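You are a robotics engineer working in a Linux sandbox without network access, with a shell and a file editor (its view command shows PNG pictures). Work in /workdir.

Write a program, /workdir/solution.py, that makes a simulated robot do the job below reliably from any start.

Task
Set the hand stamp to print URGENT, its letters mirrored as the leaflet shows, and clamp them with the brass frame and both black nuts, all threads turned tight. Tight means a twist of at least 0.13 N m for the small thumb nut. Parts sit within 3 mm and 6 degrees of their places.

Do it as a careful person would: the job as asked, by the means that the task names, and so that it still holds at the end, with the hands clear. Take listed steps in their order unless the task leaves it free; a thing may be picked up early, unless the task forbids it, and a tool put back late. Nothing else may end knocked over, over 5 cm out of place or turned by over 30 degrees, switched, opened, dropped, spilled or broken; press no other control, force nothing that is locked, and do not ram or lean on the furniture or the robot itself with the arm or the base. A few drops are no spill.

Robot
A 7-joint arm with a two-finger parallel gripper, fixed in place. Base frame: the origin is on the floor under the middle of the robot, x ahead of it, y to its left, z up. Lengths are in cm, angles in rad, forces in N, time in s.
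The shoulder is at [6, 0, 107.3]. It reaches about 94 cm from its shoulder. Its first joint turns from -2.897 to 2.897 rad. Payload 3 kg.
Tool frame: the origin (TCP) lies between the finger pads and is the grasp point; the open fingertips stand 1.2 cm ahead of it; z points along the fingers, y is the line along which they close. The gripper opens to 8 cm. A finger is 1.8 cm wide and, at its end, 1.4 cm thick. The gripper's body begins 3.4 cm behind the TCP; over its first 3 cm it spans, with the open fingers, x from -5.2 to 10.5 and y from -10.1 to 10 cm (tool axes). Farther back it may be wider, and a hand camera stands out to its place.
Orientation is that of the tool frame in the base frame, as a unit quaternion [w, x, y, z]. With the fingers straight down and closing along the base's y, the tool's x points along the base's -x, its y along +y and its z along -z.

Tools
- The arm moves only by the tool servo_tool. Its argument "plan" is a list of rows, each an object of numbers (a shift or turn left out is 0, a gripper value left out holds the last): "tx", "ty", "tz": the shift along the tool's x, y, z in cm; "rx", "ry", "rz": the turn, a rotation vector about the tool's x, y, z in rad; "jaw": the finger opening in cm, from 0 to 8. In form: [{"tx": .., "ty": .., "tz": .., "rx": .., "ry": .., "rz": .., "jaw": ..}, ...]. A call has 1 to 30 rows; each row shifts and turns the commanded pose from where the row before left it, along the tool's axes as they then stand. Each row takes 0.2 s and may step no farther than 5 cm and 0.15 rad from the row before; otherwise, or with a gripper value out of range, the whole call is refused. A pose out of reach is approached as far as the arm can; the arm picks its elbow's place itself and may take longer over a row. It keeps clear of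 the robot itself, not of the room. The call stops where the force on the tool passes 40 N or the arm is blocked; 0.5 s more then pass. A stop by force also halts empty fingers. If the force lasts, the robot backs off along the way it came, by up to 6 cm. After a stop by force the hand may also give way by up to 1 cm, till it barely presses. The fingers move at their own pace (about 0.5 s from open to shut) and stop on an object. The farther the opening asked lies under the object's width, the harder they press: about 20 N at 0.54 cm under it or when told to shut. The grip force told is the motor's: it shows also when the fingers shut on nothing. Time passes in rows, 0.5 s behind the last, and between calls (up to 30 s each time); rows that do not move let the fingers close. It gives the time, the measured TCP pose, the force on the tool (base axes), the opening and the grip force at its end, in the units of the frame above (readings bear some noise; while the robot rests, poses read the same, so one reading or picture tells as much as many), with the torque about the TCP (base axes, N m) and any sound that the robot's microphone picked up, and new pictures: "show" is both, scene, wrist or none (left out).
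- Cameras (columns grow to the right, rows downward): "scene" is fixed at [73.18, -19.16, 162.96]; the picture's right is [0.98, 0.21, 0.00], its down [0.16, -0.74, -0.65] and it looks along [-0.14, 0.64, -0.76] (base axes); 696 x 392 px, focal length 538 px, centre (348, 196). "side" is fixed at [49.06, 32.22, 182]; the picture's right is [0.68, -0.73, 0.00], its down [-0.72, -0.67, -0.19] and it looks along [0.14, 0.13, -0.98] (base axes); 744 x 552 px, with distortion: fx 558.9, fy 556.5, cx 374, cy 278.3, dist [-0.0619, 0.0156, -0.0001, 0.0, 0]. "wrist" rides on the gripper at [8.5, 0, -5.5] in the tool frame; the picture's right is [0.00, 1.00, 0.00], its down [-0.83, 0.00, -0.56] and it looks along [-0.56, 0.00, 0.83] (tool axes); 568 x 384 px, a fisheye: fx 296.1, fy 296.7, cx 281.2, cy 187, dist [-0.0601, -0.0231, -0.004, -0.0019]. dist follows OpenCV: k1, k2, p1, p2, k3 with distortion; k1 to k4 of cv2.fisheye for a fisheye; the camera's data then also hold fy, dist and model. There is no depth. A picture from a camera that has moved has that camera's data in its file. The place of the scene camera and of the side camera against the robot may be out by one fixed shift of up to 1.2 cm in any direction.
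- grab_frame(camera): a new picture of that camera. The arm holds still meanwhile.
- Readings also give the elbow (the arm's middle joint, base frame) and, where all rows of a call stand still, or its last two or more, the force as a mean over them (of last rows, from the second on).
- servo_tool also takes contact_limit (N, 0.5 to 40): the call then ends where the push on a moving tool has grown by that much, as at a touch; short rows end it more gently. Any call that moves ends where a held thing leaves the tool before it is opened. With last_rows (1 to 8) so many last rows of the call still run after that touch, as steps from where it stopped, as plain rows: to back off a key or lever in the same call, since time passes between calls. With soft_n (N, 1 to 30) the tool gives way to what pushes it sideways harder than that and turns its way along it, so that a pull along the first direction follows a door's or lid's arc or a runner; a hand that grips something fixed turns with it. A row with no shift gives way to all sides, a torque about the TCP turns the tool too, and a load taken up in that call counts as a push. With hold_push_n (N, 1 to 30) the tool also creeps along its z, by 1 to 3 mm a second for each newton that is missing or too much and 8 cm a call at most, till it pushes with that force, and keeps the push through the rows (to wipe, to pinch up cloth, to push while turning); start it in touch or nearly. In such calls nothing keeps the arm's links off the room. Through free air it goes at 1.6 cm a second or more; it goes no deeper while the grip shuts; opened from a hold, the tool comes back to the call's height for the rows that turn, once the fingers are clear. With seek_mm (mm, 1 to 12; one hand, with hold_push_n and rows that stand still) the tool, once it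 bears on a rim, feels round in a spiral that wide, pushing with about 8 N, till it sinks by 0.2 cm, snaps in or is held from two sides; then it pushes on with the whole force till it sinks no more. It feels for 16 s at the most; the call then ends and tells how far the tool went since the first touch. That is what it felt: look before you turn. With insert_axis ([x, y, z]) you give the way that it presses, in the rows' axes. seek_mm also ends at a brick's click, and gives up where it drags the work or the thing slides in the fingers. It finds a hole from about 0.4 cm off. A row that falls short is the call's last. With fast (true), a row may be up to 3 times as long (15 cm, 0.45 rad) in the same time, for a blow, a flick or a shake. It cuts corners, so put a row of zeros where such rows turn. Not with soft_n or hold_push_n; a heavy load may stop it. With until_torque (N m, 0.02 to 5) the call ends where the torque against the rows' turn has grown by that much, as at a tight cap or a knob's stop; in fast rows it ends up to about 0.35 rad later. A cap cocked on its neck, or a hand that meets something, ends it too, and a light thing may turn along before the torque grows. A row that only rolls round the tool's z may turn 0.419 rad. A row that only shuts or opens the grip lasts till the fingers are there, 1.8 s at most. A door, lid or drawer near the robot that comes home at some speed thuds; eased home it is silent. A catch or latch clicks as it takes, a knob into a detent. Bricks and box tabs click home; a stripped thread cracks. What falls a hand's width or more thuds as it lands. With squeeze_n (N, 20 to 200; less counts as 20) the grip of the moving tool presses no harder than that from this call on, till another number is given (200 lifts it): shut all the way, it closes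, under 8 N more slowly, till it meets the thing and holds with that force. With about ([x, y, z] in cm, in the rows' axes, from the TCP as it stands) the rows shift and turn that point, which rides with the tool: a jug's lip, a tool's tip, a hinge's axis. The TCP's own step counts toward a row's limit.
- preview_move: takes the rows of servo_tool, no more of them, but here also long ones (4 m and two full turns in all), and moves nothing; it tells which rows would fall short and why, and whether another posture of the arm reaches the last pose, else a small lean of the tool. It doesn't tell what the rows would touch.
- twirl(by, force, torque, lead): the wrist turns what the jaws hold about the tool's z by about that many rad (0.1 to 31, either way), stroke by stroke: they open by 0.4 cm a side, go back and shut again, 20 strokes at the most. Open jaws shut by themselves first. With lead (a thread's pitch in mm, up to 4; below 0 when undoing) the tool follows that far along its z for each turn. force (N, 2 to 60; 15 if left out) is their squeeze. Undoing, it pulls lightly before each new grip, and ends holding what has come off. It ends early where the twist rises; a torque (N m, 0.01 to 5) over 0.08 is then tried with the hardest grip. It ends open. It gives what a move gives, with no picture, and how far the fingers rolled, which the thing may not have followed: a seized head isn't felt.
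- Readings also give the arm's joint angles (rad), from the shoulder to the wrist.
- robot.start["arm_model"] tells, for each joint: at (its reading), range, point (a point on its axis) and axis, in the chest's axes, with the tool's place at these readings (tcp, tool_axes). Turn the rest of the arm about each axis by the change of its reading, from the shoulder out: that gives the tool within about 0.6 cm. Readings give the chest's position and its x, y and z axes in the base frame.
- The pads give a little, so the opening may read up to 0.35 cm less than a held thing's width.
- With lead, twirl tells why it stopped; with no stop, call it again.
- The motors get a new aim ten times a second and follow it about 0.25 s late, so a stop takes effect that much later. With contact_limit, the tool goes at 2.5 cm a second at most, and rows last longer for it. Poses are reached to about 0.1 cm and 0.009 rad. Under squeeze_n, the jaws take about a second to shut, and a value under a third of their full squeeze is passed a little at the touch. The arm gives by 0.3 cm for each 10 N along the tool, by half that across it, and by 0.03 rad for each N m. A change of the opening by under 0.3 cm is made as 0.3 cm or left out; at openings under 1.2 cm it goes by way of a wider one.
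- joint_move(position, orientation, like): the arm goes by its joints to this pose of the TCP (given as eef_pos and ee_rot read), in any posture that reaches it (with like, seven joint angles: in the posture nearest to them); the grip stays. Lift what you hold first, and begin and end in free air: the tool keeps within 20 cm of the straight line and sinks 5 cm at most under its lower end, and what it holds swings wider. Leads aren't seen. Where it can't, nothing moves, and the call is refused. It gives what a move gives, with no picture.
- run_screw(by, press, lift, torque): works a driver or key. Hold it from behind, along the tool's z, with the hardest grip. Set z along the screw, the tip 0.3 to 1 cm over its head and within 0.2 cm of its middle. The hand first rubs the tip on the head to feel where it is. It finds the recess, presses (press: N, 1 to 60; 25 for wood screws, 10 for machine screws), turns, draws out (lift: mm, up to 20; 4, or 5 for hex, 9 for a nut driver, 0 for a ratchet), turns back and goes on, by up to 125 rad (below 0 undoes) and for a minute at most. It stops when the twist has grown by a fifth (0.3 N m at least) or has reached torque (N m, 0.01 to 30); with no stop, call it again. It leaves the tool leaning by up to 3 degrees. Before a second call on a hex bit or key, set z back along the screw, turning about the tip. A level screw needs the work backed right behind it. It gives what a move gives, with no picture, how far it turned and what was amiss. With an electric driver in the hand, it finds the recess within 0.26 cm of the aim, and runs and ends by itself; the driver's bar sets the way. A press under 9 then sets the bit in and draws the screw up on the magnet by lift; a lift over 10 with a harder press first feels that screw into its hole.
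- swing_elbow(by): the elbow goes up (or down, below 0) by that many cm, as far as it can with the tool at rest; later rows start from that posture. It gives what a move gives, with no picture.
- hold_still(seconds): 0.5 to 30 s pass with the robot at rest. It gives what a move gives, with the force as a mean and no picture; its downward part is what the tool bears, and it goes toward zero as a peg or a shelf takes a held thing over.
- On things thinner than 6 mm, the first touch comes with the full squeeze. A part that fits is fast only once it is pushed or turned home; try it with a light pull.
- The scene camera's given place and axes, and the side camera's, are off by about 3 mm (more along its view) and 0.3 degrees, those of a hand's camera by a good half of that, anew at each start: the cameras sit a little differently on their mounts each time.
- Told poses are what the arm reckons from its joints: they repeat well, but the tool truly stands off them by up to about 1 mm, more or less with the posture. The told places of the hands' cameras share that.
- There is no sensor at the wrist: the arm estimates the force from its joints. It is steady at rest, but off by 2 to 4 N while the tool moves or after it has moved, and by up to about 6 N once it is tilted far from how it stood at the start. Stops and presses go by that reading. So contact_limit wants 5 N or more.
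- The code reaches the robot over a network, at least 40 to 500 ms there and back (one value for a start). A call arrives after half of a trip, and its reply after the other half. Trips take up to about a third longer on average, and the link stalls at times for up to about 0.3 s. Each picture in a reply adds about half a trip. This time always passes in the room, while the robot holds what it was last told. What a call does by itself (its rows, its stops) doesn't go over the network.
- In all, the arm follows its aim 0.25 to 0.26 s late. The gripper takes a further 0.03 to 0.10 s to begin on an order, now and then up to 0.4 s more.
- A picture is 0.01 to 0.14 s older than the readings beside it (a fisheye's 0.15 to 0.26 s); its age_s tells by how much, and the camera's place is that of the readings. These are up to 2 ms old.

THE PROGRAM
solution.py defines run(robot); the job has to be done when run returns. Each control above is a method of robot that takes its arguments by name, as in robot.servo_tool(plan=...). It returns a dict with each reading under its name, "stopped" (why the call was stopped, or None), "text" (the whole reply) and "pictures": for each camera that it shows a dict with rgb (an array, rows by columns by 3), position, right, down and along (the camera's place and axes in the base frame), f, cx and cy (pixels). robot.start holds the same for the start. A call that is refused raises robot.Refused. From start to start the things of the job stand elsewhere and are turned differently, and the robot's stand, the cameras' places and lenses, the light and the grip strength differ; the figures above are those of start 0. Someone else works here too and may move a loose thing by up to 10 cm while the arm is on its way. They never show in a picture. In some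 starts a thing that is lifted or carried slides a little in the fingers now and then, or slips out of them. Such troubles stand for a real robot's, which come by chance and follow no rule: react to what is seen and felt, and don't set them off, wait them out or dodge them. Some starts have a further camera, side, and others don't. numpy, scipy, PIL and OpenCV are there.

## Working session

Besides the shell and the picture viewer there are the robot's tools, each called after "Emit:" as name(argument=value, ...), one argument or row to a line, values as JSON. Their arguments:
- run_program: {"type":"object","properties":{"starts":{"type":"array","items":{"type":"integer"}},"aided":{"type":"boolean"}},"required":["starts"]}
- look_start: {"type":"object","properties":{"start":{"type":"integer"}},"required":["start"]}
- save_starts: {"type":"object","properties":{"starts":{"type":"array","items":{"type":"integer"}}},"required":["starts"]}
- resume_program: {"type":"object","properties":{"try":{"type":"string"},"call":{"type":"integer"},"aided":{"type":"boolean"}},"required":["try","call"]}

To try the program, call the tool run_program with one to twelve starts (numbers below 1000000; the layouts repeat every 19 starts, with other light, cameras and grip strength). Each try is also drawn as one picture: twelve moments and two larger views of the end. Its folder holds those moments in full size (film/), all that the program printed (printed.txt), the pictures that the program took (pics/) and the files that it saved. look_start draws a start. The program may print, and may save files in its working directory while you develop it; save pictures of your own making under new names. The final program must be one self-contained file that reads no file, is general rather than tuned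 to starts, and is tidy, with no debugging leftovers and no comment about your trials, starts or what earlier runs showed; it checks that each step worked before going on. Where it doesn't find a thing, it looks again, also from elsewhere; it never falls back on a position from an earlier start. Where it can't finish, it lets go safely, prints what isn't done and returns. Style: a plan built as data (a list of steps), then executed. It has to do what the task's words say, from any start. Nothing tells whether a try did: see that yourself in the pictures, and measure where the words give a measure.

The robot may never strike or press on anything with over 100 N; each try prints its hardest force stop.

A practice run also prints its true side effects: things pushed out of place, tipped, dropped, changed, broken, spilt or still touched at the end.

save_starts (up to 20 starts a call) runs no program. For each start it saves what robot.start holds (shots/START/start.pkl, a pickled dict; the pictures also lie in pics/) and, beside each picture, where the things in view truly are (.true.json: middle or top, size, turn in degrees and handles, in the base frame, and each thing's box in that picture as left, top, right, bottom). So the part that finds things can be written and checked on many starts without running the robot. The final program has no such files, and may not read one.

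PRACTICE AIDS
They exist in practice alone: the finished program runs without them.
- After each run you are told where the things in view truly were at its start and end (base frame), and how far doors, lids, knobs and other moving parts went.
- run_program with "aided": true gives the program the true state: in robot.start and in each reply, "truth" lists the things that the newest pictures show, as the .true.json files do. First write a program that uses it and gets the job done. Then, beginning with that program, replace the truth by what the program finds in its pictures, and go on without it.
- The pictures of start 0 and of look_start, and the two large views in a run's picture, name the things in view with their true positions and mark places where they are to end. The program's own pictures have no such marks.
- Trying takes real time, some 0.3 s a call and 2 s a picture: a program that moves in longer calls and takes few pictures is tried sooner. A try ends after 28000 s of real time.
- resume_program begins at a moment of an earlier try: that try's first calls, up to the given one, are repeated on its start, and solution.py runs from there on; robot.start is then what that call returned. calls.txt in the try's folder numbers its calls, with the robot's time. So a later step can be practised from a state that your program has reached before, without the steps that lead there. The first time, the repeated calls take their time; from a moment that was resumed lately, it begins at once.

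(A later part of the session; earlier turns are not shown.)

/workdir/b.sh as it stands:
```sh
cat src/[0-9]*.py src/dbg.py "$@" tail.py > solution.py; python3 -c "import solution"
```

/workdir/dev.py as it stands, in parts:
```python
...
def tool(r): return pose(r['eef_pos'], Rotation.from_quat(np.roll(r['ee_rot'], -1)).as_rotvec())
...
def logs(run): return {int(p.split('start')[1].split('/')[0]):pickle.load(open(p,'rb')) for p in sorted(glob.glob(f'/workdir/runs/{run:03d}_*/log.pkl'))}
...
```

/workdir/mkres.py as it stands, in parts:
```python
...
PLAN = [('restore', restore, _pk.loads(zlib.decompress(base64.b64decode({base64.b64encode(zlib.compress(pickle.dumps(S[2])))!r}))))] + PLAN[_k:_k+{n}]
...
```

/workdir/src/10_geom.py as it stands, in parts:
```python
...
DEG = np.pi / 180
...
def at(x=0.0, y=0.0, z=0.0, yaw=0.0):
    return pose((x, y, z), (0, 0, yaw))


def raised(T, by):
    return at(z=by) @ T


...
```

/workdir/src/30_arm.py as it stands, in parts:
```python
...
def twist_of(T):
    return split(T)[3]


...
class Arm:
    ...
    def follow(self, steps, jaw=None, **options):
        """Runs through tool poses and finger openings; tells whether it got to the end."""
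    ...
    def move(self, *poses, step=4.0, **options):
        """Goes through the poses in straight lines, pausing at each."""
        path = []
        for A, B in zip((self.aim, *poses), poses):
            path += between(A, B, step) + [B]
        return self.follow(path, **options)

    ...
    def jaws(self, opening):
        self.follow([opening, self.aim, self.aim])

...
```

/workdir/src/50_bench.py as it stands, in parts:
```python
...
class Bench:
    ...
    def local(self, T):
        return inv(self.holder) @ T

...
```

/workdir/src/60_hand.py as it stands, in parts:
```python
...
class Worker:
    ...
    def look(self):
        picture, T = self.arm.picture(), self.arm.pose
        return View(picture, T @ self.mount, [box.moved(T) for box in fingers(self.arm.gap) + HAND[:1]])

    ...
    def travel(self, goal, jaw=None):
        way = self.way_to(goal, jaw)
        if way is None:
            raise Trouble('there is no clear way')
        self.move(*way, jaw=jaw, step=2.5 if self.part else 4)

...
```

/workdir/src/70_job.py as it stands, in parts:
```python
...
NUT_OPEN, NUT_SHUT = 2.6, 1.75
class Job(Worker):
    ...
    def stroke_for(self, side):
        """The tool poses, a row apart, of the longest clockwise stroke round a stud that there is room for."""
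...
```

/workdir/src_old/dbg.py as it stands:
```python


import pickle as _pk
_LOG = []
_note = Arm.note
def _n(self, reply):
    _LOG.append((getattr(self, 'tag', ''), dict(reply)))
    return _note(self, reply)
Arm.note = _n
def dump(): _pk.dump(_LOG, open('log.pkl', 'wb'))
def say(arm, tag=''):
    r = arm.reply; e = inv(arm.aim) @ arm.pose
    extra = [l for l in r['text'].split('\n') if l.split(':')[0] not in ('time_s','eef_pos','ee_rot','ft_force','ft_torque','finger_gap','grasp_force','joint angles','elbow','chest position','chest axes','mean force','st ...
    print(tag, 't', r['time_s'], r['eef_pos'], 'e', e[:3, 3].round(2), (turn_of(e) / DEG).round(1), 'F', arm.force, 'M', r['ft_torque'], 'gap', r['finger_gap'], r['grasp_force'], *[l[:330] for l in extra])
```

```bash
cd /workdir && cat src/70_job.py src/90_run.py src/dbg.py tail.py ed.py ev.py mkres.py dev.py
```

```text
# ---------------------------------------------------------------- the job

NUT_OPEN, NUT_SHUT = 2.6, 1.75


class Job(Worker):
    """The steps of setting the stamp."""

    def calibrate(self):
        """Finds how the hand camera sits."""
        self.mount = find_mount(self.robot.start['pictures']['wrist'])
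        for yaw in (0.0, 0.4, -0.8, 1.2):
            if self.mount is not None:
                return
            self.move(self.arm.aim @ at(yaw=yaw), jaw=8)
            self.mount = find_mount(self.arm.picture())
        if self.mount is None:
            self.mount = MOUNT

    def find_stamp(self):
        """Looks for the holder from high above, beginning where the scene camera points."""
        camera = self.robot.start['pictures']['scene']
        place, along = np.array(camera['position']), np.array(camera['along'])
        ahead = bearing(place + along * (TABLE - place[2]) / along[2])
        for turn, reach in ((0, 62), (-20, 62), (20, 62), (40, 55), (-40, 55), (0, 70), (0, 48)):
            self.move(at(*SHOULDER[:2], TABLE + 30, ahead + turn * DEG) @ at(reach) @ DOWN)
            overview = self.look()
            if (holder := find_holder(overview)) is None:
                continue
            self.bench = Bench(holder)
            self.bench.chart(overview)
            view = self.look_at(put(holder, (0, -2, 0)), 20, leans=(0, 20), yaws=(90, 0, 180, 270))
            if view and self.refit_holder(view, (1, 1, 0, 0, 0, 0.1), (10, 5, 3, 2)):
                self.bench.chart(view)
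                self.bench.scan(view)
                return
        raise Trouble('the holder is not to be seen')

    def find_parts(self):
        self.survey(NEAR_PLACES)

    def refit_holder(self, view, spread=(0.2, 0.2, 0, 0, 0, 0.01), reaches=(6, 3, 2, 2)):
        """Follows the holder, which has some play in its stand; tells whether it was seen."""
        carried = self.part.kind.boxes(self.arm.pose @ self.held) if self.part else []
        T, share = fit([HOLDER_FACE], self.bench.holder, [view.behind(self.bench.boxes() + carried)], spread, reaches)
        if share > 0.5:
            for part in self.bench.fitted():
                part.pose = T @ self.bench.local(part.pose)
            self.bench.holder = T
        return share > 0.5

    def on_holder(self, P):
        return self.bench.holder @ P

    def find_placed(self, kind, home, view, heights):
        """The pose, in the holder's frame, of a part that was let go at its home, or None."""
        view = view.behind(self.bench.boxes() if kind is not NUT else [])
        spread = (0.3, 0.15, 0.3, 0.03, 0.03, 0.03) if kind is not NUT else (0.1, 0.1, 0.3, 0, 0, 0)
        fits = [fit(kind.outlines, self.on_holder(raised(home, z)), [view], spread, (10, 5, 3, 2)) for z in heights]
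        T, share = max(fits, key=lambda f: f[1])
        return self.bench.local(T) if share > kind.least_share else None

    def confirm(self, part, home, height=0.25, heights=(0, 0.8)):
        """Checks that a part that was let go sits at its home."""
        P = self.find_placed(part.kind, home, self.look(), heights)
        if P is None and (view := self.look_at(self.on_holder(home)[:3, 3], 15)):
            P = self.find_placed(part.kind, home, view, heights)
        if P is None:
            raise Trouble(f'the {part.kind.name} is not at its place')
        miss = inv(home) @ P
        part.pose = self.on_holder(P)
        part.fitted = abs(miss[2, 3]) < height and abs(miss[1, 3]) < 0.3 and tilt_of(miss) < 7 * DEG
        self.bench.parts.append(part)
        if not part.fitted:
            raise Trouble(f'the {part.kind.name} has not dropped into place')

    def set_letter(self, letter):
        """Closes up the row with the next block and sets that block in behind it."""
        home = home_of(letter)
        final = at(-0.05 if letter == WORD[-1] else -0.25) @ home
        above = at(z=CHANNEL_DEPTH + 0.3)
        self.fetch(KINDS[letter], self.on_holder(home))
        self.travel(self.on_holder(home @ at(-0.6, 0, HOVER)) @ inv(self.held))
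        view = self.look()
        self.check_held(view)
        self.refit_holder(view)
        if letter != WORD[0]:
            self.move(self.on_holder(home @ above @ at(-0.6)) @ inv(self.held), contact_limit=10)
            self.arm.move(self.on_holder(home @ above @ at(0.06)) @ inv(self.held), step=0.12)
        self.place(self.on_holder(final @ above), step=0.5)
        self.lower(1.05 if self.grip.across else 0.08)
        self.confirm(self.release(), final)

    def set_frame(self):
        """Lays the frame over the letters and studs."""
        self.fetch(FRAME, self.bench.holder)
        self.travel(self.on_holder(at(0, -5, 2.6)) @ inv(self.held))
        view = self.look()
        self.check_held(view)
        self.refit_holder(view)
        self.move(self.on_holder(at(0, 0, 2.6)) @ inv(self.held), step=1.5)
        self.check_held(self.look())
        if self.grip.across:
            self.place(self.on_holder(at(z=1.9)), step=0.5)
            self.lower(1.45)
        else:
            # A finger reaches into the window, so that end stays up while the other goes over its stud.
            end = -np.sign(self.grip.tool[0, 3]) * CHANNEL_END
            self.place(self.on_holder(at(end, 0, 1.75) @ pose(turn=(0, np.sign(end) * 5.5 * DEG, 0)) @ at(-end)), step=0.5)
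            self.lower(0.8)
        self.confirm(self.release(3.2), np.eye(4), heights=(0, 1.2))

    def follow_frame(self, view):
        """Follows the holder by the frame that covers it."""
        frame = next(part for part in self.bench.fitted() if part.kind is FRAME)
        carried = NUT.boxes(self.arm.pose @ self.held) if self.part else []
        T, share = fit(FRAME.outlines, self.bench.holder, [view.behind(self.bench.boxes([frame]) + carried)],
                       (0.15, 0.15, 0, 0, 0, 0.008), (6, 3, 2, 2))
        if share > FRAME.least_share:
            self.bench.holder = T

    def set_nut(self, side):
        """Sets a nut on the tip of a stud."""
        home = at(side * STUD_X, 0, STUD_HEIGHT - 0.35)
        self.fetch(NUT, self.on_holder(home))
        self.travel(self.on_holder(raised(home, 1.9)) @ inv(self.held))
        view = self.look()
        self.check_held(view)
        self.follow_frame(view)
        self.place(self.on_holder(raised(home, 0.55)), step=0.5)
        self.lower(0.7, step=0.08)
        self.confirm(self.release(2), home, heights=(0,))

    def stroke_for(self, side):
        """The tool poses, a row apart, of the longest clockwise stroke round a stud that there is room for."""
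        yaws = np.arange(300, -61, -5)
        for lean, tips, least, row in ((0, 0.25, 55, 22), (45, 0.45, 30, 8.5)):
            def tool(yaw):
                return self.on_holder(pinch((side * STUD_X, 0, FRAME_THICKNESS + tips + 0.75), 0.75, yaw, lean))

            def free(yaw):
                between_letters = lean == 0 and abs(yaw % 180 - 90) < 50
                wound_up = abs(twist_of(tool(yaw)) - yaw_of(self.bench.holder) - yaw * DEG) > 1
                return (not between_letters and not wound_up and within_reach(raised(tool(yaw), 2))
                        and self.bench.allows(tool(yaw), NUT_OPEN, self.bench.fitted(), 0.1))

            longest = max((list(run) for ok, run in itertools.groupby(yaws, free) if ok), key=len, default=[0])
            span = min(longest[0] - longest[-1], 85)
            if span >= least:
                middle = (longest[0] + longest[-1]) / 2
                return [tool(yaw) for yaw in np.linspace(middle + span / 2, middle - span / 2, int(np.ceil(span / row)) + 1)]
        raise Trouble('the hand has no room to turn the nut')

    def resists(self, stroke):
        """Whether the nut withstands a slow turn in the hardest grip."""
        self.arm.follow(stroke[::-1] + stroke[:1])
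        self.arm.jaws(0)
        if self.arm.gap < NUT_SHUT:
            raise Trouble('the fingers have missed the nut')
        start = twist_of(self.arm.pose)
        slowly = [T for A, B in zip(stroke, stroke[1:]) for T in between(A, B, turn=0.05)]
        stopped = not self.arm.follow(slowly[:10], until_torque=0.3) and start - twist_of(self.arm.pose) < 14 * DEG
        self.arm.jaws(NUT_OPEN)
        self.move(stroke[-1])
        return stopped

    def tighten_nut(self, side):
        """Turns the nut down its stud, stroke by stroke, until it is tight."""
        nut = next(part for part in self.bench.fitted()
                   if part.kind is NUT and side * self.bench.local(part.pose)[0, 3] > 0)
        stroke = self.stroke_for(side)
        # The open fingers pass the end letter only where they close across the holder.
        entry = int(np.argmax([abs(self.bench.local(T)[1, 1]) for T in stroke]))
        self.travel(raised(stroke[entry], 2), jaw=NUT_OPEN + 0.3)
        before = self.bench.holder
        self.follow_frame(self.look())
        stroke = [self.bench.holder @ inv(before) @ T for T in stroke]
        self.move(stroke[entry], contact_limit=10)
        self.arm.follow([NUT_OPEN, *stroke[entry:]])
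        cycle = [*stroke[::-1], stroke[0], NUT_SHUT, *stroke[1:], stroke[-1], NUT_OPEN]
        count = max(1, 30 // len(cycle))
        tested = 5.0
        while True:
            if not self.arm.follow(cycle * count):
                raise Trouble(self.arm.reply['stopped'] or 'a stroke was out of reach')
            self.arm.take_up_drift()
            nut.turns += count * (twist_of(stroke[0]) - twist_of(stroke[-1])) / (2 * np.pi)
            if nut.turns > tested + 0.4:
                tested = nut.turns
                if self.resists(stroke) and self.resists(stroke):
                    break
            if nut.turns > 12:
                raise Trouble('the nut does not come tight')
        self.move(raised(self.arm.aim, 2), step=0.9)
        self.bench.forget(nut)
        self.confirm(nut, at(side * STUD_X, 0, FRAME_THICKNESS), 0.2, heights=(0, 0.4))

    def inspect(self):
        self.look_at(self.bench.holder[:3, 3], 18)


PLAN = [
    ('calibrate the hand camera', Job.calibrate),
    ('find the stamp', Job.find_stamp),
    ('find the parts', Job.find_parts),
    *[(f'set the letter {letter}', Job.set_letter, letter) for letter in WORD],
    ('lay on the brass frame', Job.set_frame),
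    ('set on the right nut', Job.set_nut, 1),
    ('tighten the right nut', Job.tighten_nut, 1),
    ('set on the left nut', Job.set_nut, -1),
    ('tighten the left nut', Job.tighten_nut, -1),
    ('inspect the stamp', Job.inspect),
]
ATTEMPTS = 5


def carry_out(job, name, action, *arguments):
    for _ in range(ATTEMPTS):
        try:
            action(job, *arguments)
            return True
        except (Trouble, job.robot.Refused) as trouble:
            print(f'{name}: {trouble}')
            job.let_go()
    return False


def run(robot):
    job = Job(robot)
    for number, step in enumerate(PLAN):
        if not carry_out(job, *step):
            print('Not done:', ', '.join(name for name, *_ in PLAN[number:]))
            return
    print('The stamp is set to URGENT and clamped.')


import pickle as _pk, inspect as _in, time as _tm, traceback as _tb
_LOG = []; _EV = []; _TAG = ['']
_note = Arm.note
def _n(self, reply):
    _LOG.append((_TAG[0], dict(reply)))
    if reply.get('stopped'): _ev('stop', reply['stopped'][:70], reply['eef_pos'], reply['ft_force'], reply['ft_torque'][2])
    return _note(self, reply)
Arm.note = _n
def _six(T): return np.r_[T[:3,3],turn_of(T)/DEG].round(2).tolist()
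def _ev(*a): _EV.append((len(_LOG)-1, _LOG[-1][1]['time_s'], _TAG[0], *a))
_fit = fit
def fit(outlines, guess, views, *a, **k):
    T, s = _fit(outlines, guess, views, *a, **k); who = _in.stack(0)[1].function
    if who == '<listcomp>': who = _in.stack(0)[2].function
    if who not in ('find_letters','find_nuts','find_frame','find_holder'): _ev(who, _six(inv(guess) @ T), round(float(s), 2), T)
    return T, s
def _wrap(name, info):
    f = getattr(Job, name)
    def g(self, *a, **k):
        _ev(name, *info(self, *a)); return f(self, *a, **k)
    setattr(Job, name, g)
def _g(grip): s = split(grip.tool); return f'grip x{s[0]:.1f} yaw{wrap(s[3])/DEG:.0f} lean{s[5]/DEG:.0f} skew{(np.array(grip.skew)/DEG).round().tolist() if any(grip.skew) else 0}'
_wrap('take', lambda s, p, g, P: (p.kind.name, _g(g), _six(s.bench.local(P))))
_wrap('shift', lambda s, p, g: (p.kind.name,))
_wrap('set_down', lambda s, P: (_six(s.bench.local(P)),))
_wrap('release', lambda s, *a: (_six(s.bench.local(s.arm.pose @ s.held)), s.arm.reply['ft_force']))
_co = carry_out
def carry_out(job, name, *a):
    b = job.bench
    if b: _ST.append((name, len(_LOG) - 1 + len(_PV), dict(mount=job.mount, aim=job.arm.aim, holder=b.holder, frame=b.map_frame, wood=b.wood.astype('u1'), paper=b.paper.astype('u1'), leaflet=(b.leaflet.T, b.leaflet.half), clutter=b.clutter.astype('f4'), parts=[(p.kind.name, p.pose, p.fitted, p.seen_from) for p in b.parts])))
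    _TAG[0] = name; _JOB[:] = [job]; return _co(job, name, *a)
_JOB = []; _ST = []
def restore(job, s):
    job.mount = s['mount']; job.arm.aim = s['aim']; b = job.bench = Bench(s['frame'] @ at(0, 6, HOLDER_HEIGHT)); b.holder = s['holder']
    b.wood, b.paper, b.clutter = s['wood'] * 1.0, s['paper'] * 1.0, s['clutter'] * 1.0; b.leaflet.T, b.leaflet.half = s['leaflet']
    b.parts = [Part({'nut': NUT, 'frame': FRAME, **KINDS}[n], *r) for n, *r in s['parts']]
def dump():
    _pk.dump(_LOG, open('log.pkl', 'wb')); _pk.dump(_EV, open('ev.pkl', 'wb'))
    print('t', _LOG[-1][1]['time_s'], 'calls', len(_LOG), 'cpu', round(_tm.process_time()))
_PV = []
_re = Arm.reaches
def _r(self, *p):
    ok = _re(self, *p); _PV.append(ok)
    if not ok: _ev('preview no', _six(p[-1]))
    return ok
Arm.reaches = _r
_d = dump
def dump(): _pk.dump(_PV, open('pv.pkl', 'wb')); _pk.dump(_ST, open('st.pkl', 'wb')); _d()

_run = run
def run(robot):
    try: _run(robot)
    finally: dump()
def sub(f,a,b):
    import glob
    f=glob.glob(f'/workdir/src/{f}*')[0]; s=open(f).read(); assert s.count(a)==1,(f,s.count(a),a); open(f,'w').write(s.replace(a,b))
def cut(f,a,b,new):
    """replace from a up to (not including) b"""
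    import glob
    f=glob.glob(f'/workdir/src/{f}*')[0]; s=open(f).read(); i=s.index(a); j=s.index(b,i) if b else len(s); open(f,'w').write(s[:i]+new+s[j:])
import pickle,glob,sys
run=int(sys.argv[1]); st=sys.argv[2] if len(sys.argv)>2 else '*'; pat=sys.argv[3:]
for p in sorted(glob.glob(f'/workdir/runs/{run:03d}_start{st}/ev.pkl')):
    print('==',p.split('/')[-2]); last=None
    for i,t,tag,*a in pickle.load(open(p,'rb')):
        if pat and not any(q in tag or q==a[0] for q in pat): continue
        if tag!=last: print('#',tag); last=tag
        print(i,round(t),*[str(x).replace(', ',' ') for x in a if not hasattr(x,'shape') or not x.shape])
import pickle,sys,zlib,base64
run,st,name=int(sys.argv[1]),sys.argv[2],sys.argv[3]; n=int(sys.argv[4]) if len(sys.argv)>4 else 99
S=[s for s in pickle.load(open(f'runs/{run:03d}_start{st}/st.pkl','rb')) if name in s[0]][0]
open('res.py','w').write(f'''
import zlib, base64
_k = [s[0] for s in PLAN].index({S[0]!r})
PLAN = [('restore', restore, _pk.loads(zlib.decompress(base64.b64decode({base64.b64encode(zlib.compress(pickle.dumps(S[2])))!r}))))] + PLAN[_k:_k+{n}]
''')
print(f'{run:03d}_start{st}',S[1])
import pickle,glob,sys
exec(''.join(open(f).read() for f in sorted(glob.glob('/workdir/src/[0-9]*.py'))))
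np.set_printoptions(precision=3,suppress=True,linewidth=170,sign=' ',floatmode='fixed')
def load(run): return pickle.load(open(glob.glob(f'/workdir/runs/{run:03d}_*/log.pkl')[0],'rb'))
def start(s): return pickle.load(open(f'/workdir/shots/{s}/start.pkl','rb'))
def tool(r): return pose(r['eef_pos'], Rotation.from_quat(np.roll(r['ee_rot'], -1)).as_rotvec())
def view(r,mount=MOUNT):
    T=tool(r); return View(r['pictures']['wrist'],T@mount,[b.moved(T) for b in fingers(r['finger_gap'])+HAND[:1]])
def save(n,im): cv2.imwrite(f'/workdir/v/{n}.png',np.clip(im[...,::-1] if im.ndim==3 else im,0,255).astype(np.uint8))
def ortho(v,T,hx,hy,st):
    uv=v.project(grid(T,hx,hy,st))[::-1].astype(np.float32); return cv2.remap(v.rgb,uv[...,0],uv[...,1],cv2.INTER_CUBIC)
def six(T): return np.r_[T[:3,3],turn_of(T)/DEG]
def tile(ims,cols):
    ims=list(ims)
    while len(ims)%cols: ims.append(ims[0]*0)
    return np.vstack([np.hstack(ims[i:i+cols]) for i in range(0,len(ims),cols)])
def logs(run): return {int(p.split('start')[1].split('/')[0]):pickle.load(open(p,'rb')) for p in sorted(glob.glob(f'/workdir/runs/{run:03d}_*/log.pkl'))}
def truth(L):
    o={}
    for t,r in L:
        for th in r.get('truth',[]):
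            if 'yaw' in th and 'centre' in th: o[th['name']+(str(round(th['centre'][0]))if 'nut' in th['name'] else '')]=at(*th['centre'],th['yaw']*DEG)
    return o
```

```bash
cd /workdir && python3 mkres.py 21 44 "set on the right nut" && sh b.sh res.py && ls runs | tail -8 && tail -5 runs/021_start44/calls.txt && head -5 runs/021_start44/calls.txt
```

```text
021_start44 158
018_start36
019_start37
020_start38
020_start45
020_start51
021_start44
021_start48
021_start70
172 330.5 s servo_tool
173 333.4 s servo_tool
174 335.1 s servo_tool
175 336.8 s servo_tool
176 337.9 s servo_tool
1 3.0 s servo_tool
2 4.0 s servo_tool
3 5.0 s preview_move
4 7.9 s servo_tool
5 8.9 s servo_tool
```

Emit:
resume_program(
  try="021_start44",
  call=158,
  aided=true,
)

```text
start 44: the program ran to its end; ended at 773 s after 134 calls; force stops 0; side effects: none; picture: runs/022_start44/film.png
truly, at the start (base frame, cm): letter u block middle [35.2, 44.3, 75.2], turned 77.0 degrees; letter r block middle [52.0, 30.7, 75.2], turned 19.0 degrees; letter g block middle [59.6, 23.8, 75.2], turned -33.0 degrees; letter e block middle [39.6, 55.9, 75.2], turned 66.0 degrees; letter n block middle [64.6, 29.2, 75.2], turned 82.0 degrees; letter t block middle [42.4, 36.1, 75.2], turned 147.0 degrees; brass frame middle [53.5, 41.4, 75.6], turned -32.0 degrees; small thumb nut middle [47.1, 62.2, 74.5], turned 77.0 degrees; small thumb nut middle [38.3, 39.2, 74.5], turned 30.0 degrees; letter f block middle [33.8, 48.9, 75.2], turned -39.0 degrees; letter c block middle [43.2, 50.1, 75.2], turned -49.0 degrees
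truly, at the end (base frame, cm): letter u block middle [61.9, 50.7, 82.6], turned -45.0 degrees; letter r block middle [60.6, 51.9, 82.6], turned -45.0 degrees; letter g block middle [59.3, 53.2, 82.6], turned -45.0 degrees; letter e block middle [58.1, 54.4, 82.6], turned -45.0 degrees; letter n block middle [56.9, 55.6, 82.6], turned 135.0 degrees; letter t block middle [55.6, 56.9, 82.6], turned -45.0 degrees; brass frame middle [58.8, 53.8, 82.4], turned -45.0 degrees; small thumb nut middle [64.4, 48.1, 83.1], turned 67.0 degrees; small thumb nut middle [53.1, 59.4, 83.1], turned 6.0 degrees; stamp holder middle [58.7, 53.8, 79.5], turned -45.0 degrees; letter c block middle [43.2, 50.1, 75.2], turned -49.0 degrees; stamp leaflet middle [70.8, 73.8, 87.3], turned -54.0 degrees; frame rest middle [53.5, 41.4, 74.7], turned -32.0 degrees; letter f block middle [33.8, 48.9, 75.2], turned -39.0 degrees; red tape gun middle [26.5, 73.7, 76.9], turned 55.0 degrees; sender label middle [81.7, 31.0, 80.5], turned 45.0 degrees
truly, parts that move: white carton right wall turns from 90 (shut) to 0 (open) degrees: 2 at the start, 2 to 2 on the way, 2 at the end
set on the left nut: stopped in row 6: the held thing left the tool; the commanded pose is now the measured one
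The stamp is set to URGENT and clamped.
t 773.1 calls 123 cpu 5
```

```bash
cd /workdir && python3 ev.py 22 44 && cat > t.py <<'E'
from dev import *
L=logs(22)[44]
for i,(t,r) in enumerate(L):
    if 'tighten' in t: print(i,round(r['time_s']),r['eef_pos'],round(twist_of(tool(r))/DEG),r['finger_gap'],r['grasp_force'],r['ft_force'],r['ft_torque'],(r['stopped'] or '')[:60])
E
python3 t.py
```

```text
== 022_start44
# set on the right nut
1 309 take nut grip x-0.0 yaw-105 lean25 skew0 [-14.22 -2.15 -8.2 0.0 0.0 -15.03]
2 310 take [-0.02 -0.05 0.0 0.0 0.0 -0.0] 0.79
5 316 fit_held [-0.02 0.0 -0.01 2.83 -0.04 -0.0] 0.54
8 325 fit_held [-0.01 -0.0 -0.05 1.79 -0.03 -0.0] 0.58
8 325 follow_frame [0.03 0.1 0.0 0.0 0.0 -0.03] 0.74
13 333 release [7.99 -0.01 0.82 -0.13 -0.17 0.33] [0.3 0.8 4.4]
16 338 find_placed [-0.01 -0.02 0.04 0.0 0.0 -0.0] 0.61
# tighten the right nut
18 343 follow_frame [0.02 0.01 0.0 0.0 0.0 -0.06] 0.7
48 518 stop stopped in row 3: the torque grew by the amount asked; the commanded p [64.45 48.11 84.04] [0.5 -1.1 0.3] 0.03
53 528 stop stopped in row 3: the torque grew by the amount asked; the commanded p [64.39 48.18 84.06] [-0.8 -0.2 1.2] 0.12
57 536 find_placed [-0.04 -0.03 -0.03 0.0 0.0 0.0] 0.5
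57 536 find_placed [-0.03 -0.04 -0.41 0.0 0.0 0.0] 0.54
# set on the left nut
58 543 take nut grip x-0.0 yaw0 lean-0 skew0 [-4.19 -24.77 -8.2 0.0 0.0 0.05]
59 544 take [-0.0 -0.0 0.0 0.0 0.0 0.0] 0.0
62 556 take nut grip x0.0 yaw-180 lean-0 skew0 [1.57 -24.77 -8.2 0.0 0.0 0.05]
63 557 take [0.04 0.03 0.0 0.0 0.0 0.0] 0.57
66 562 fit_held [-0.0 -0.0 -0.0 0.0 -1.21 0.0] 0.58
68 566 stop stopped in row 6: the held thing left the tool; the commanded pose is  [41.67 41.49 79.97] [-0.5 -0.7 0.9] 0.06
72 580 take nut grip x-0.0 yaw0 lean-0 skew0 [-1.52 -23.79 -8.2 0.0 0.0 0.05]
73 581 take [-0.06 -0.02 0.0 0.0 0.0 0.0] 0.57
76 587 fit_held [0.0 -0.0 0.03 -0.0 0.39 0.0] 0.58
79 595 fit_held [0.0 0.0 -0.01 -0.0 0.66 0.0] 0.58
79 595 follow_frame [-0.1 -0.02 0.0 0.0 0.0 -0.01] 0.64
82 601 stop stopped in row 10: the force on the tool changed by as much as was ask [52.96 59.55 84.54] [-0.2 -0.5 1.5] 0.23
82 601 release [-8.07 0.0 0.83 0.05 -0.06 0.06] [-0.2 -0.5 1.5]
85 605 find_placed [0.01 0.02 -0.06 0.0 0.0 0.0] 0.71
# tighten the left nut
87 613 follow_frame [0.06 0.04 0.0 0.0 0.0 0.04] 0.84
111 751 stop stopped in row 3: the torque grew by the amount asked; the commanded p [53.16 59.42 84.08] [1.1 -1.0 1.6] -0.06
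116 761 stop stopped in row 3: the torque grew by the amount asked; the commanded p [53.16 59.44 84.08] [0.3 -0.1 0.3] 0.07
120 769 find_placed [-0.1 -0.02 -0.07 0.0 0.0 0.0] 0.46
120 769 find_placed [-0.07 -0.05 -0.42 0.0 0.0 0.0] 0.43
17 342 [64.53, 48.27, 85.81] 135 2.99 0.0 [0.7, 0.0, -0.3] [-0.31, 0.16, 0.33] 
18 343 [64.5, 48.3, 85.81] 135 2.99 0.0 [0.3, -0.5, -0.7] [-0.25, 0.13, 0.31] 
19 345 [64.51, 48.31, 83.86] 135 2.99 0.0 [-0.5, -0.4, 0.4] [-0.2, -0.16, 0.33] 
20 347 [64.55, 48.28, 83.85] 94 2.58 0.1 [-0.4, -0.4, 0.6] [-0.36, 0.05, 0.28] 
21 355 [64.5, 48.35, 83.84] 95 2.61 0.1 [-0.1, -0.4, 0.6] [-0.25, 0.13, 0.05] 
22 364 [64.47, 48.18, 83.92] 95 2.64 0.1 [0.6, -0.8, 0.8] [-0.18, 0.09, 0.24] 
23 372 [64.49, 48.22, 84.02] 95 2.55 0.0 [0.9, -0.7, 0.2] [-0.07, -0.06, 0.32] 
24 381 [64.41, 48.08, 83.99] 95 2.64 0.1 [0.7, -0.6, 1.5] [-0.16, 0.08, 0.14] 
25 394 [64.41, 48.13, 84.04] 95 2.58 0.0 [0.0, 0.3, 0.6] [-0.27, 0.09, 0.08] 
26 402 [64.42, 48.13, 84.04] 95 2.64 0.1 [-0.5, 0.7, 1.0] [-0.34, -0.12, 0.03] 
27 410 [64.4, 48.17, 84.02] 95 2.55 0.0 [-0.2, 0.9, 0.0] [-0.43, -0.08, 0.21] 
28 419 [64.36, 48.11, 84.1] 95 2.61 0.0 [0.0, -0.6, 1.2] [-0.16, -0.06, 0.18] 
29 427 [64.36, 48.18, 83.99] 95 2.58 0.0 [-0.6, 0.1, 0.5] [-0.29, 0.09, 0.04] 
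30 436 [64.38, 48.14, 84.08] 95 2.61 0.1 [-0.3, 0.2, 0.8] [-0.4, -0.04, 0.21] 
31 444 [64.4, 48.16, 84.03] 95 2.61 0.1 [0.2, 0.7, 0.3] [-0.23, -0.14, 0.14] 
32 457 [64.4, 48.11, 84.07] 95 2.58 0.1 [0.2, -0.2, 0.7] [-0.36, 0.13, 0.14] 
33 466 [64.38, 48.11, 84.05] 95 2.61 0.0 [-0.6, -0.1, 0.3] [-0.08, -0.04, 0.12] 
34 468 [64.43, 48.17, 84.05] 175 2.61 0.0 [0.5, 0.3, 1.6] [-0.25, 0.1, 0.17] 
35 470 [64.42, 48.15, 84.07] 175 2.06 22.0 [-0.3, -0.6, 1.3] [-0.28, 0.05, 0.17] 
36 473 [64.42, 48.12, 84.06] 150 2.06 22.2 [0.9, -0.3, 2.2] [-0.2, 0.12, 0.06] 
37 475 [64.42, 48.12, 84.06] 150 2.55 0.0 [0.6, -0.1, 2.4] [-0.19, 0.11, 0.07] 
38 478 [64.43, 48.1, 84.06] 95 2.55 0.1 [-0.3, 0.5, 0.7] [-0.32, -0.15, 0.1] 
39 486 [64.42, 48.14, 84.04] 95 2.64 0.3 [0.0, -0.2, 0.5] [-0.34, 0.08, 0.12] 
40 488 [64.42, 48.1, 84.01] 175 2.64 0.0 [0.2, -0.7, 0.9] [-0.23, 0.2, 0.18] 
41 490 [64.39, 48.15, 83.99] 175 2.06 22.4 [-0.1, -0.1, 0.7] [-0.32, 0.22, 0.3] 
42 494 [64.41, 48.16, 84.09] 150 2.09 21.9 [-0.7, -1.4, -0.3] [-0.18, 0.01, 0.21] 
43 497 [64.41, 48.16, 84.09] 150 2.61 0.0 [-0.1, -0.3, -0.5] [-0.2, -0.03, 0.24] 
44 500 [64.39, 48.13, 84.05] 95 2.61 0.0 [-0.1, 0.8, -0.1] [-0.3, 0.0, 0.02] 
45 513 [64.4, 48.13, 84.06] 95 2.61 0.0 [-0.3, 0.6, 1.2] [-0.26, 0.04, 0.19] 
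46 515 [64.46, 48.15, 84.05] 175 2.61 0.0 [-0.7, -0.2, 0.9] [-0.32, 0.0, -0.01] 
47 516 [64.44, 48.15, 84.04] 175 2.06 21.7 [-1.4, -0.7, 1.3] [-0.38, -0.13, 0.02] 
48 518 [64.45, 48.11, 84.04] 173 2.06 22.3 [0.5, -1.1, 0.3] [-0.16, 0.18, 0.03] stopped in row 3: the torque grew by the amount asked; the c
49 519 [64.45, 48.11, 84.04] 173 2.55 0.1 [0.4, -0.3, 0.2] [-0.16, 0.14, 0.05] 
50 523 [64.45, 48.13, 84.05] 95 2.55 0.0 [-0.8, -0.3, 1.7] [-0.32, 0.0, 0.16] 
51 525 [64.41, 48.19, 84.07] 175 2.55 0.1 [0.0, 0.3, 0.7] [-0.37, -0.17, -0.03] 
52 527 [64.43, 48.17, 84.07] 175 2.06 21.7 [1.9, -0.9, 1.0] [-0.49, -0.08, 0.0] 
53 528 [64.39, 48.18, 84.06] 171 2.06 22.0 [-0.8, -0.2, 1.2] [-0.51, -0.1, 0.12] stopped in row 3: the torque grew by the amount asked; the c
54 530 [64.39, 48.18, 84.06] 171 2.55 0.1 [-0.9, 0.5, 1.2] [-0.52, -0.1, 0.11] 
55 533 [64.37, 48.16, 84.09] 95 2.55 0.1 [-0.3, -0.9, 0.6] [-0.1, 0.03, 0.28] 
56 535 [64.35, 48.17, 86.09] 95 2.55 0.1 [0.2, 0.1, -0.3] [-0.2, 0.19, 0.21] 
57 536 [64.35, 48.17, 86.07] 95 2.55 0.1 [0.2, 0.1, -0.1] [-0.2, 0.19, 0.2] 
86 612 [53.1, 59.39, 86.04] 135 2.96 0.0 [0.7, 0.8, 1.3] [-0.38, 0.06, 0.08] 
87 613 [53.09, 59.4, 86.04] 135 2.96 0.1 [0.8, 0.5, 1.1] [-0.35, 0.05, 0.08] 
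88 616 [53.18, 59.41, 84.03] 135 2.96 0.1 [0.7, 0.2, 1.0] [-0.07, -0.05, 0.31] 
89 617 [53.2, 59.38, 84.12] 94 2.55 0.0 [0.9, 0.0, 0.9] [-0.33, -0.14, 0.24] 
90 626 [53.18, 59.44, 84.02] 95 2.61 0.0 [-0.2, -0.9, 1.4] [-0.24, -0.21, 0.14] 
91 635 [53.21, 59.42, 84.04] 95 2.61 0.2 [0.1, 0.7, 0.7] [-0.36, -0.02, 0.1] 
92 643 [53.1, 59.41, 84.04] 95 2.58 0.0 [0.3, 0.4, 0.1] [-0.04, 0.05, 0.07] 
93 651 [53.1, 59.41, 84.03] 95 2.61 0.1 [-0.6, -0.9, 0.9] [-0.16, -0.22, 0.02] 
94 660 [53.22, 59.4, 84.04] 95 2.58 0.0 [1.2, -1.4, 0.5] [-0.12, 0.29, 0.07] 
95 668 [53.09, 59.42, 84.03] 95 2.64 0.1 [-0.5, 0.1, 1.1] [-0.23, -0.02, 0.2] 
96 677 [53.18, 59.48, 84.04] 95 2.55 0.0 [0.6, -1.6, -0.8] [-0.15, 0.05, 0.11] 
97 684 [53.08, 59.43, 84.1] 95 2.64 0.1 [0.0, -0.8, 0.4] [-0.14, 0.0, 0.11] 
98 693 [53.2, 59.47, 84.01] 95 2.55 0.0 [-0.4, -0.6, 1.3] [-0.21, 0.02, 0.01] 
99 702 [53.11, 59.43, 84.1] 95 2.64 0.0 [0.4, -0.3, 1.3] [-0.28, -0.16, 0.2] 
100 710 [53.14, 59.41, 84.07] 95 2.55 0.1 [0.4, -0.4, 0.7] [-0.14, 0.1, 0.32] 
101 719 [53.22, 59.42, 84.06] 95 2.61 0.1 [0.0, -1.3, 0.1] [-0.3, -0.02, 0.01] 
102 727 [53.07, 59.42, 84.1] 95 2.58 0.0 [1.3, -0.1, 1.4] [-0.33, 0.08, 0.22] 
103 729 [53.1, 59.41, 84.09] 175 2.58 0.0 [-0.2, -0.9, 1.4] [-0.2, 0.12, 0.19] 
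104 731 [53.1, 59.42, 84.09] 175 2.06 22.1 [-0.2, -0.8, 1.4] [-0.2, 0.11, 0.19] 
105 734 [53.09, 59.41, 84.08] 150 2.06 21.8 [0.1, -1.4, 0.4] [-0.26, 0.03, 0.28] 
106 735 [53.09, 59.41, 84.08] 150 2.55 0.0 [0.7, -0.8, 0.4] [-0.26, 0.08, 0.29] 
107 738 [53.17, 59.43, 84.06] 95 2.55 0.1 [0.6, 0.2, 1.1] [-0.31, 0.07, 0.21] 
108 746 [53.19, 59.42, 84.02] 95 2.58 0.1 [-0.1, -0.9, 0.6] [-0.28, -0.09, 0.37] 
109 748 [53.12, 59.45, 84.06] 175 2.58 0.0 [-0.4, -0.3, 0.9] [-0.42, 0.01, -0.02] 
110 750 [53.13, 59.45, 84.08] 175 2.12 22.1 [-0.5, -0.1, 0.8] [-0.43, 0.06, -0.02] 
111 751 [53.16, 59.42, 84.08] 173 2.12 22.2 [1.1, -1.0, 1.6] [-0.42, 0.02, -0.06] stopped in row 3: the torque grew by the amount asked; the c
112 752 [53.16, 59.42, 84.08] 173 2.61 0.0 [1.4, 0.4, 1.2] [-0.46, 0.04, 0.04] 
113 756 [53.16, 59.44, 84.09] 95 2.61 0.2 [-0.4, -0.7, 0.0] [-0.09, -0.11, 0.21] 
114 758 [53.15, 59.46, 84.06] 175 2.61 0.0 [0.0, 0.7, 0.9] [-0.24, 0.02, 0.18] 
115 760 [53.14, 59.46, 84.08] 175 2.12 21.7 [-0.3, 0.0, 0.4] [-0.26, 0.04, 0.2] 
116 761 [53.16, 59.44, 84.08] 172 2.12 22.7 [0.3, -0.1, 0.3] [-0.19, 0.07, 0.07] stopped in row 3: the torque grew by the amount asked; the c
117 763 [53.16, 59.44, 84.07] 172 2.61 0.1 [0.2, 0.0, 0.4] [-0.21, 0.08, 0.15] 
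118 766 [53.1, 59.48, 84.05] 95 2.61 0.1 [-0.4, -0.9, 0.2] [-0.11, -0.07, 0.24] 
119 768 [53.12, 59.45, 86.08] 95 2.61 0.0 [-0.7, 0.3, 0.6] [-0.3, 0.01, 0.25] 
120 769 [53.11, 59.46, 86.07] 95 2.61 0.2 [-0.7, 0.6, 0.3] [-0.34, 0.01, 0.24] 
```

View /workdir/runs/022_start44/film.png

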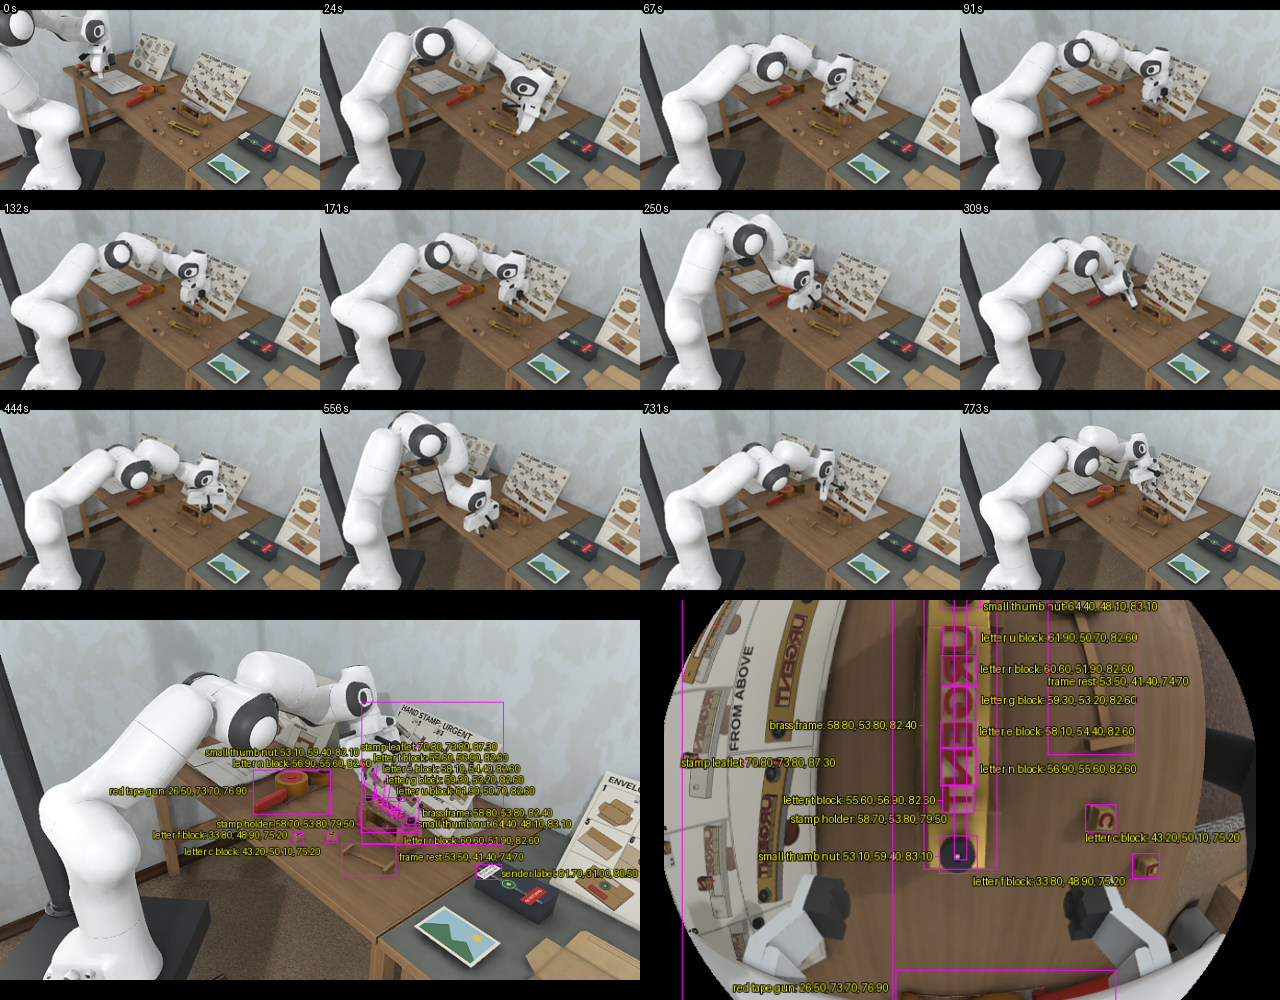

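```bash
cd /workdir && grep -n "53[0-9]\.[0-9] s" runs/022_start44/calls.txt | head; python3 mkres.py 22 44 "set on the left nut" 0; cat > ex5.py <<'E'
def measure(job):
    a = job.arm; stroke = job.stroke_for(1)
    entry = int(np.argmax([abs(job.bench.local(T)[1, 1]) for T in stroke]))
    job.travel(raised(stroke[entry], 2), jaw=NUT_OPEN + 0.3)
    job.move(stroke[entry], contact_limit=10)
    a.follow([NUT_OPEN, *stroke[:entry + 1][::-1]])
    def rd(tag):
        a.follow([a.aim] * 3, show='scene'); r = a.reply
        tr = [(t['centre'], t['yaw']) for t in r['truth'] if 'nut' in t['name'] and t['centre'][2] > 80]
        print(tag, round(twist_of(a.aim) / DEG, 2), round(twist_of(a.pose) / DEG, 2), r['finger_gap'], r['grasp_force'], r['ft_torque'], tr, r.get('sound'))
    def turn(d, **k):
        return a.follow([at(*a.aim[:3, 3], -d * DEG) @ at(*-a.aim[:3, 3]) @ a.aim], **k)
    for g in (NUT_SHUT, 0):
        rd('open'); a.jaws(g); rd('shut')
        for i in range(8):
            turn(1 if i < 4 else 4); rd('turn')
        a.jaws(NUT_OPEN); rd('opened')
    job.move(stroke[entry]); job.move(raised(a.aim, 2)); job.look(); print([(t['centre'], t['yaw']) for t in a.reply['truth'] if 'nut' in t['name']])
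PLAN.append(('measure', measure))
E
sh b.sh res.py ex5.py; python3 - <<'E'
from dev import *
for run in range(8,23):
    for s,L in logs(run).items():
        print(run,s,max(r['grasp_force'] for t,r in L),end=' | ')
E
```

```text
216:216 533.4 s servo_tool
217:217 535.0 s servo_tool
218:218 536.1 s servo_tool
219:219 537.0 s preview_move
022_start44 60
8 18 43.9 | 9 18 43.4 | 10 18 43.6 | 11 18 43.3 | 12 18 43.6 | 13 18 43.9 | 14 18 43.8 | 16 18 43.1 | 17 18 43.9 | 18 19 0.2 | 18 20 0.2 | 18 21 0.2 | 18 26 0.2 | 18 29 0.1 | 18 32 0.2 | 18 36 0.1 | 19 37 27.7 | 20 38 37.8 | 20 45 39.6 | 20 51 42.4 | 21 44 22.9 | 21 48 20.6 | 21 70 34.6 | 22 44 22.7 | 
```

Emit:
resume_program(
  try="022_start44",
  call=218,
  aided=true,
)

```text
start 44: the program ran to its end; ended at 608 s after 49 calls; force stops 0; side effects: none; picture: runs/023_start44/film.png
truly, at the start (base frame, cm): letter u block middle [35.2, 44.3, 75.2], turned 77.0 degrees; letter r block middle [52.0, 30.7, 75.2], turned 19.0 degrees; letter g block middle [59.6, 23.8, 75.2], turned -33.0 degrees; letter e block middle [39.6, 55.9, 75.2], turned 66.0 degrees; letter n block middle [64.6, 29.2, 75.2], turned 82.0 degrees; letter t block middle [42.4, 36.1, 75.2], turned 147.0 degrees; brass frame middle [53.5, 41.4, 75.6], turned -32.0 degrees; small thumb nut middle [47.1, 62.2, 74.5], turned 77.0 degrees; small thumb nut middle [38.3, 39.2, 74.5], turned 30.0 degrees; letter f block middle [33.8, 48.9, 75.2], turned -39.0 degrees; letter c block middle [43.2, 50.1, 75.2], turned -49.0 degrees
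truly, at the end (base frame, cm): letter u block middle [61.8, 50.7, 82.6], turned -45.0 degrees; letter r block middle [60.6, 52.0, 82.6], turned -45.0 degrees; letter g block middle [59.3, 53.3, 82.6], turned -45.0 degrees; letter e block middle [58.1, 54.5, 82.6], turned -45.0 degrees; letter n block middle [56.9, 55.7, 82.6], turned 135.0 degrees; letter t block middle [55.6, 57.0, 82.6], turned -45.0 degrees; brass frame middle [58.7, 53.8, 82.4], turned -45.0 degrees; small thumb nut middle [64.3, 48.2, 83.1], turned 63.0 degrees; small thumb nut middle [38.3, 39.2, 74.5], turned 30.0 degrees; stamp holder middle [58.7, 53.8, 79.5], turned -45.0 degrees; frame rest middle [53.5, 41.4, 74.7], turned -32.0 degrees; letter c block middle [43.2, 50.1, 75.2], turned -49.0 degrees; sender label middle [81.7, 31.0, 80.5], turned 45.0 degrees; stamp leaflet middle [70.8, 73.8, 87.3], turned -54.0 degrees; green seal middle [85.3, 26.6, 80.6], turned -45.0 degrees; sticker feeder middle [87.6, 29.0, 77.2], turned -45.0 degrees
open 174.95 175.07 2.55 0.0 [0.0, 0.06, 0.13] [([64.3, 48.2, 83.1], 67.0)] None
shut 174.95 175.07 2.06 21.4 [-0.12, -0.06, 0.12] [([64.3, 48.2, 83.1], 67.0)] None
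turn 173.95 174.27 2.06 21.4 [-0.16, 0.06, 0.2] [([64.3, 48.1, 83.1], 66.0)] None
turn 172.95 173.35 2.06 22.0 [-0.07, 0.12, 0.27] [([64.3, 48.1, 83.1], 66.0)] None
turn 171.95 172.43 2.06 21.7 [-0.04, 0.14, 0.25] [([64.3, 48.1, 83.1], 66.0)] None
turn 170.95 171.05 2.06 21.6 [-0.25, 0.1, 0.26] [([64.3, 48.1, 83.1], 65.0)] None
turn 166.95 167.26 2.06 22.0 [-0.27, 0.19, 0.29] [([64.3, 48.1, 83.1], 65.0)] None
turn 162.95 163.32 2.09 21.7 [-0.39, 0.19, 0.23] [([64.3, 48.1, 83.1], 64.0)] None
turn 158.95 159.27 2.12 22.2 [-0.16, -0.04, 0.38] [([64.3, 48.1, 83.1], 64.0)] None
turn 154.95 155.18 2.12 22.3 [-0.42, -0.09, 0.27] [([64.3, 48.2, 83.1], 64.0)] None
opened 154.95 155.18 2.61 0.1 [-0.42, -0.1, 0.17] [([64.3, 48.2, 83.1], 64.0)] None
open 154.95 155.18 2.61 0.1 [-0.43, -0.09, 0.16] [([64.3, 48.2, 83.1], 64.0)] None
shut 154.95 155.18 2.12 22.1 [-0.4, -0.13, 0.14] [([64.3, 48.2, 83.1], 64.0)] None
turn 153.95 154.23 2.12 21.8 [-0.23, -0.17, 0.29] [([64.3, 48.2, 83.1], 64.0)] None
turn 152.95 153.4 2.12 22.3 [-0.21, -0.13, 0.33] [([64.3, 48.2, 83.1], 64.0)] None
turn 151.95 152.34 2.12 21.8 [-0.25, -0.12, 0.31] [([64.3, 48.2, 83.1], 64.0)] None
turn 150.95 151.18 2.12 22.2 [-0.23, -0.06, 0.21] [([64.3, 48.1, 83.1], 63.0)] None
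turn 146.95 147.23 2.12 22.4 [-0.13, 0.05, 0.26] [([64.3, 48.2, 83.1], 63.0)] None
turn 142.95 142.91 2.09 22.3 [-0.06, 0.18, 0.24] [([64.3, 48.2, 83.1], 63.0)] None
turn 138.95 139.14 2.06 21.7 [-0.07, 0.1, 0.14] [([64.3, 48.2, 83.1], 63.0)] None
turn 134.95 135.33 2.06 22.2 [-0.07, -0.03, 0.41] [([64.3, 48.2, 83.1], 63.0)] None
opened 134.95 134.82 2.55 0.1 [-0.06, -0.13, 0.27] [([64.3, 48.2, 83.1], 63.0)] None
[([64.3, 48.2, 83.1], 63.0), ([38.3, 39.2, 74.5], 30.0)]
The stamp is set to URGENT and clamped.
t 607.5 calls 49 cpu 1
```

```bash
cd /workdir && for r in 008 009 010 011 012 013 014 016 017; do echo == $r; grep -i -E "twirl|twist|torque|N m" runs/${r}_*/printed.txt | cut -c1-330 | head -12; done
```

```text
== 008
== 009
== 010
== 011
twirl t 355.5 [64.25, 33.96, 85.08] e [ 0. -0.  0.] [ 0. -0. -0.] F [-0.99 -0.51  0.25] M [0.19, -0.02, -0.06] gap 5.33 0.1 fingers rolled: 3.142 strokes: 2
twirl t 374.0 [64.28, 33.97, 85.01] e [0. 0. 0.] [ 0. -0.  0.] F [-0.18 -0.64  0.31] M [0.15, 0.06, -0.01] gap 3.22 0.1 fingers rolled: 3.142 strokes: 2
twirl t 391.0 [64.28, 33.87, 85.0] e [ 0.  0. -0.] [ 0.  0. -0.] F [-0.38  0.3   2.28] M [-0.02, 0.1, -0.14] gap 3.22 0.0 fingers rolled: 3.142 strokes: 2
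== 012
== 013
== 014
ft_torque: [0.13, -0.01, 0.03]
0.13 t 675.2 [64.27, 33.96, 84.04] e [-0. -0.  0.] [ 0. -0.  0.] F [-0.51 -0.97 -0.38] M [0.27, 0.08, -0.08] gap 3.32 0.0 fingers rolled: 0.017 strokes: 2 stopped: the twist at the wrist rose to the torque asked for
0.18 t 689.8 [64.27, 33.96, 84.02] e [0. 0. 0.] [0. 0. 0.] F [-0.55 -0.04  0.31] M [-0.06, 0.16, -0.07] gap 3.32 0.0 fingers rolled: 0.035 strokes: 2 stopped: the twist at the wrist rose to the torque asked for
0.25 t 704.1 [64.27, 33.96, 84.09] e [0. 0. 0.] [-0.  0. -0.] F [-0.3   1.35  2.09] M [-0.08, 0.19, -0.19] gap 3.34 0.0 fingers rolled: 0.175 strokes: 2 stopped: the twist at the wrist rose to the torque asked for
0.4 t 719.0 [64.23, 33.96, 84.08] e [-0. -0.  0.] [-0. -0.  0.] F [-0.26 -0.77  0.34] M [0.0, -0.01, -0.12] gap 3.34 0.0 fingers rolled: 0.175 strokes: 2 stopped: the twist at the wrist rose to the torque asked for
== 016
== 017
```

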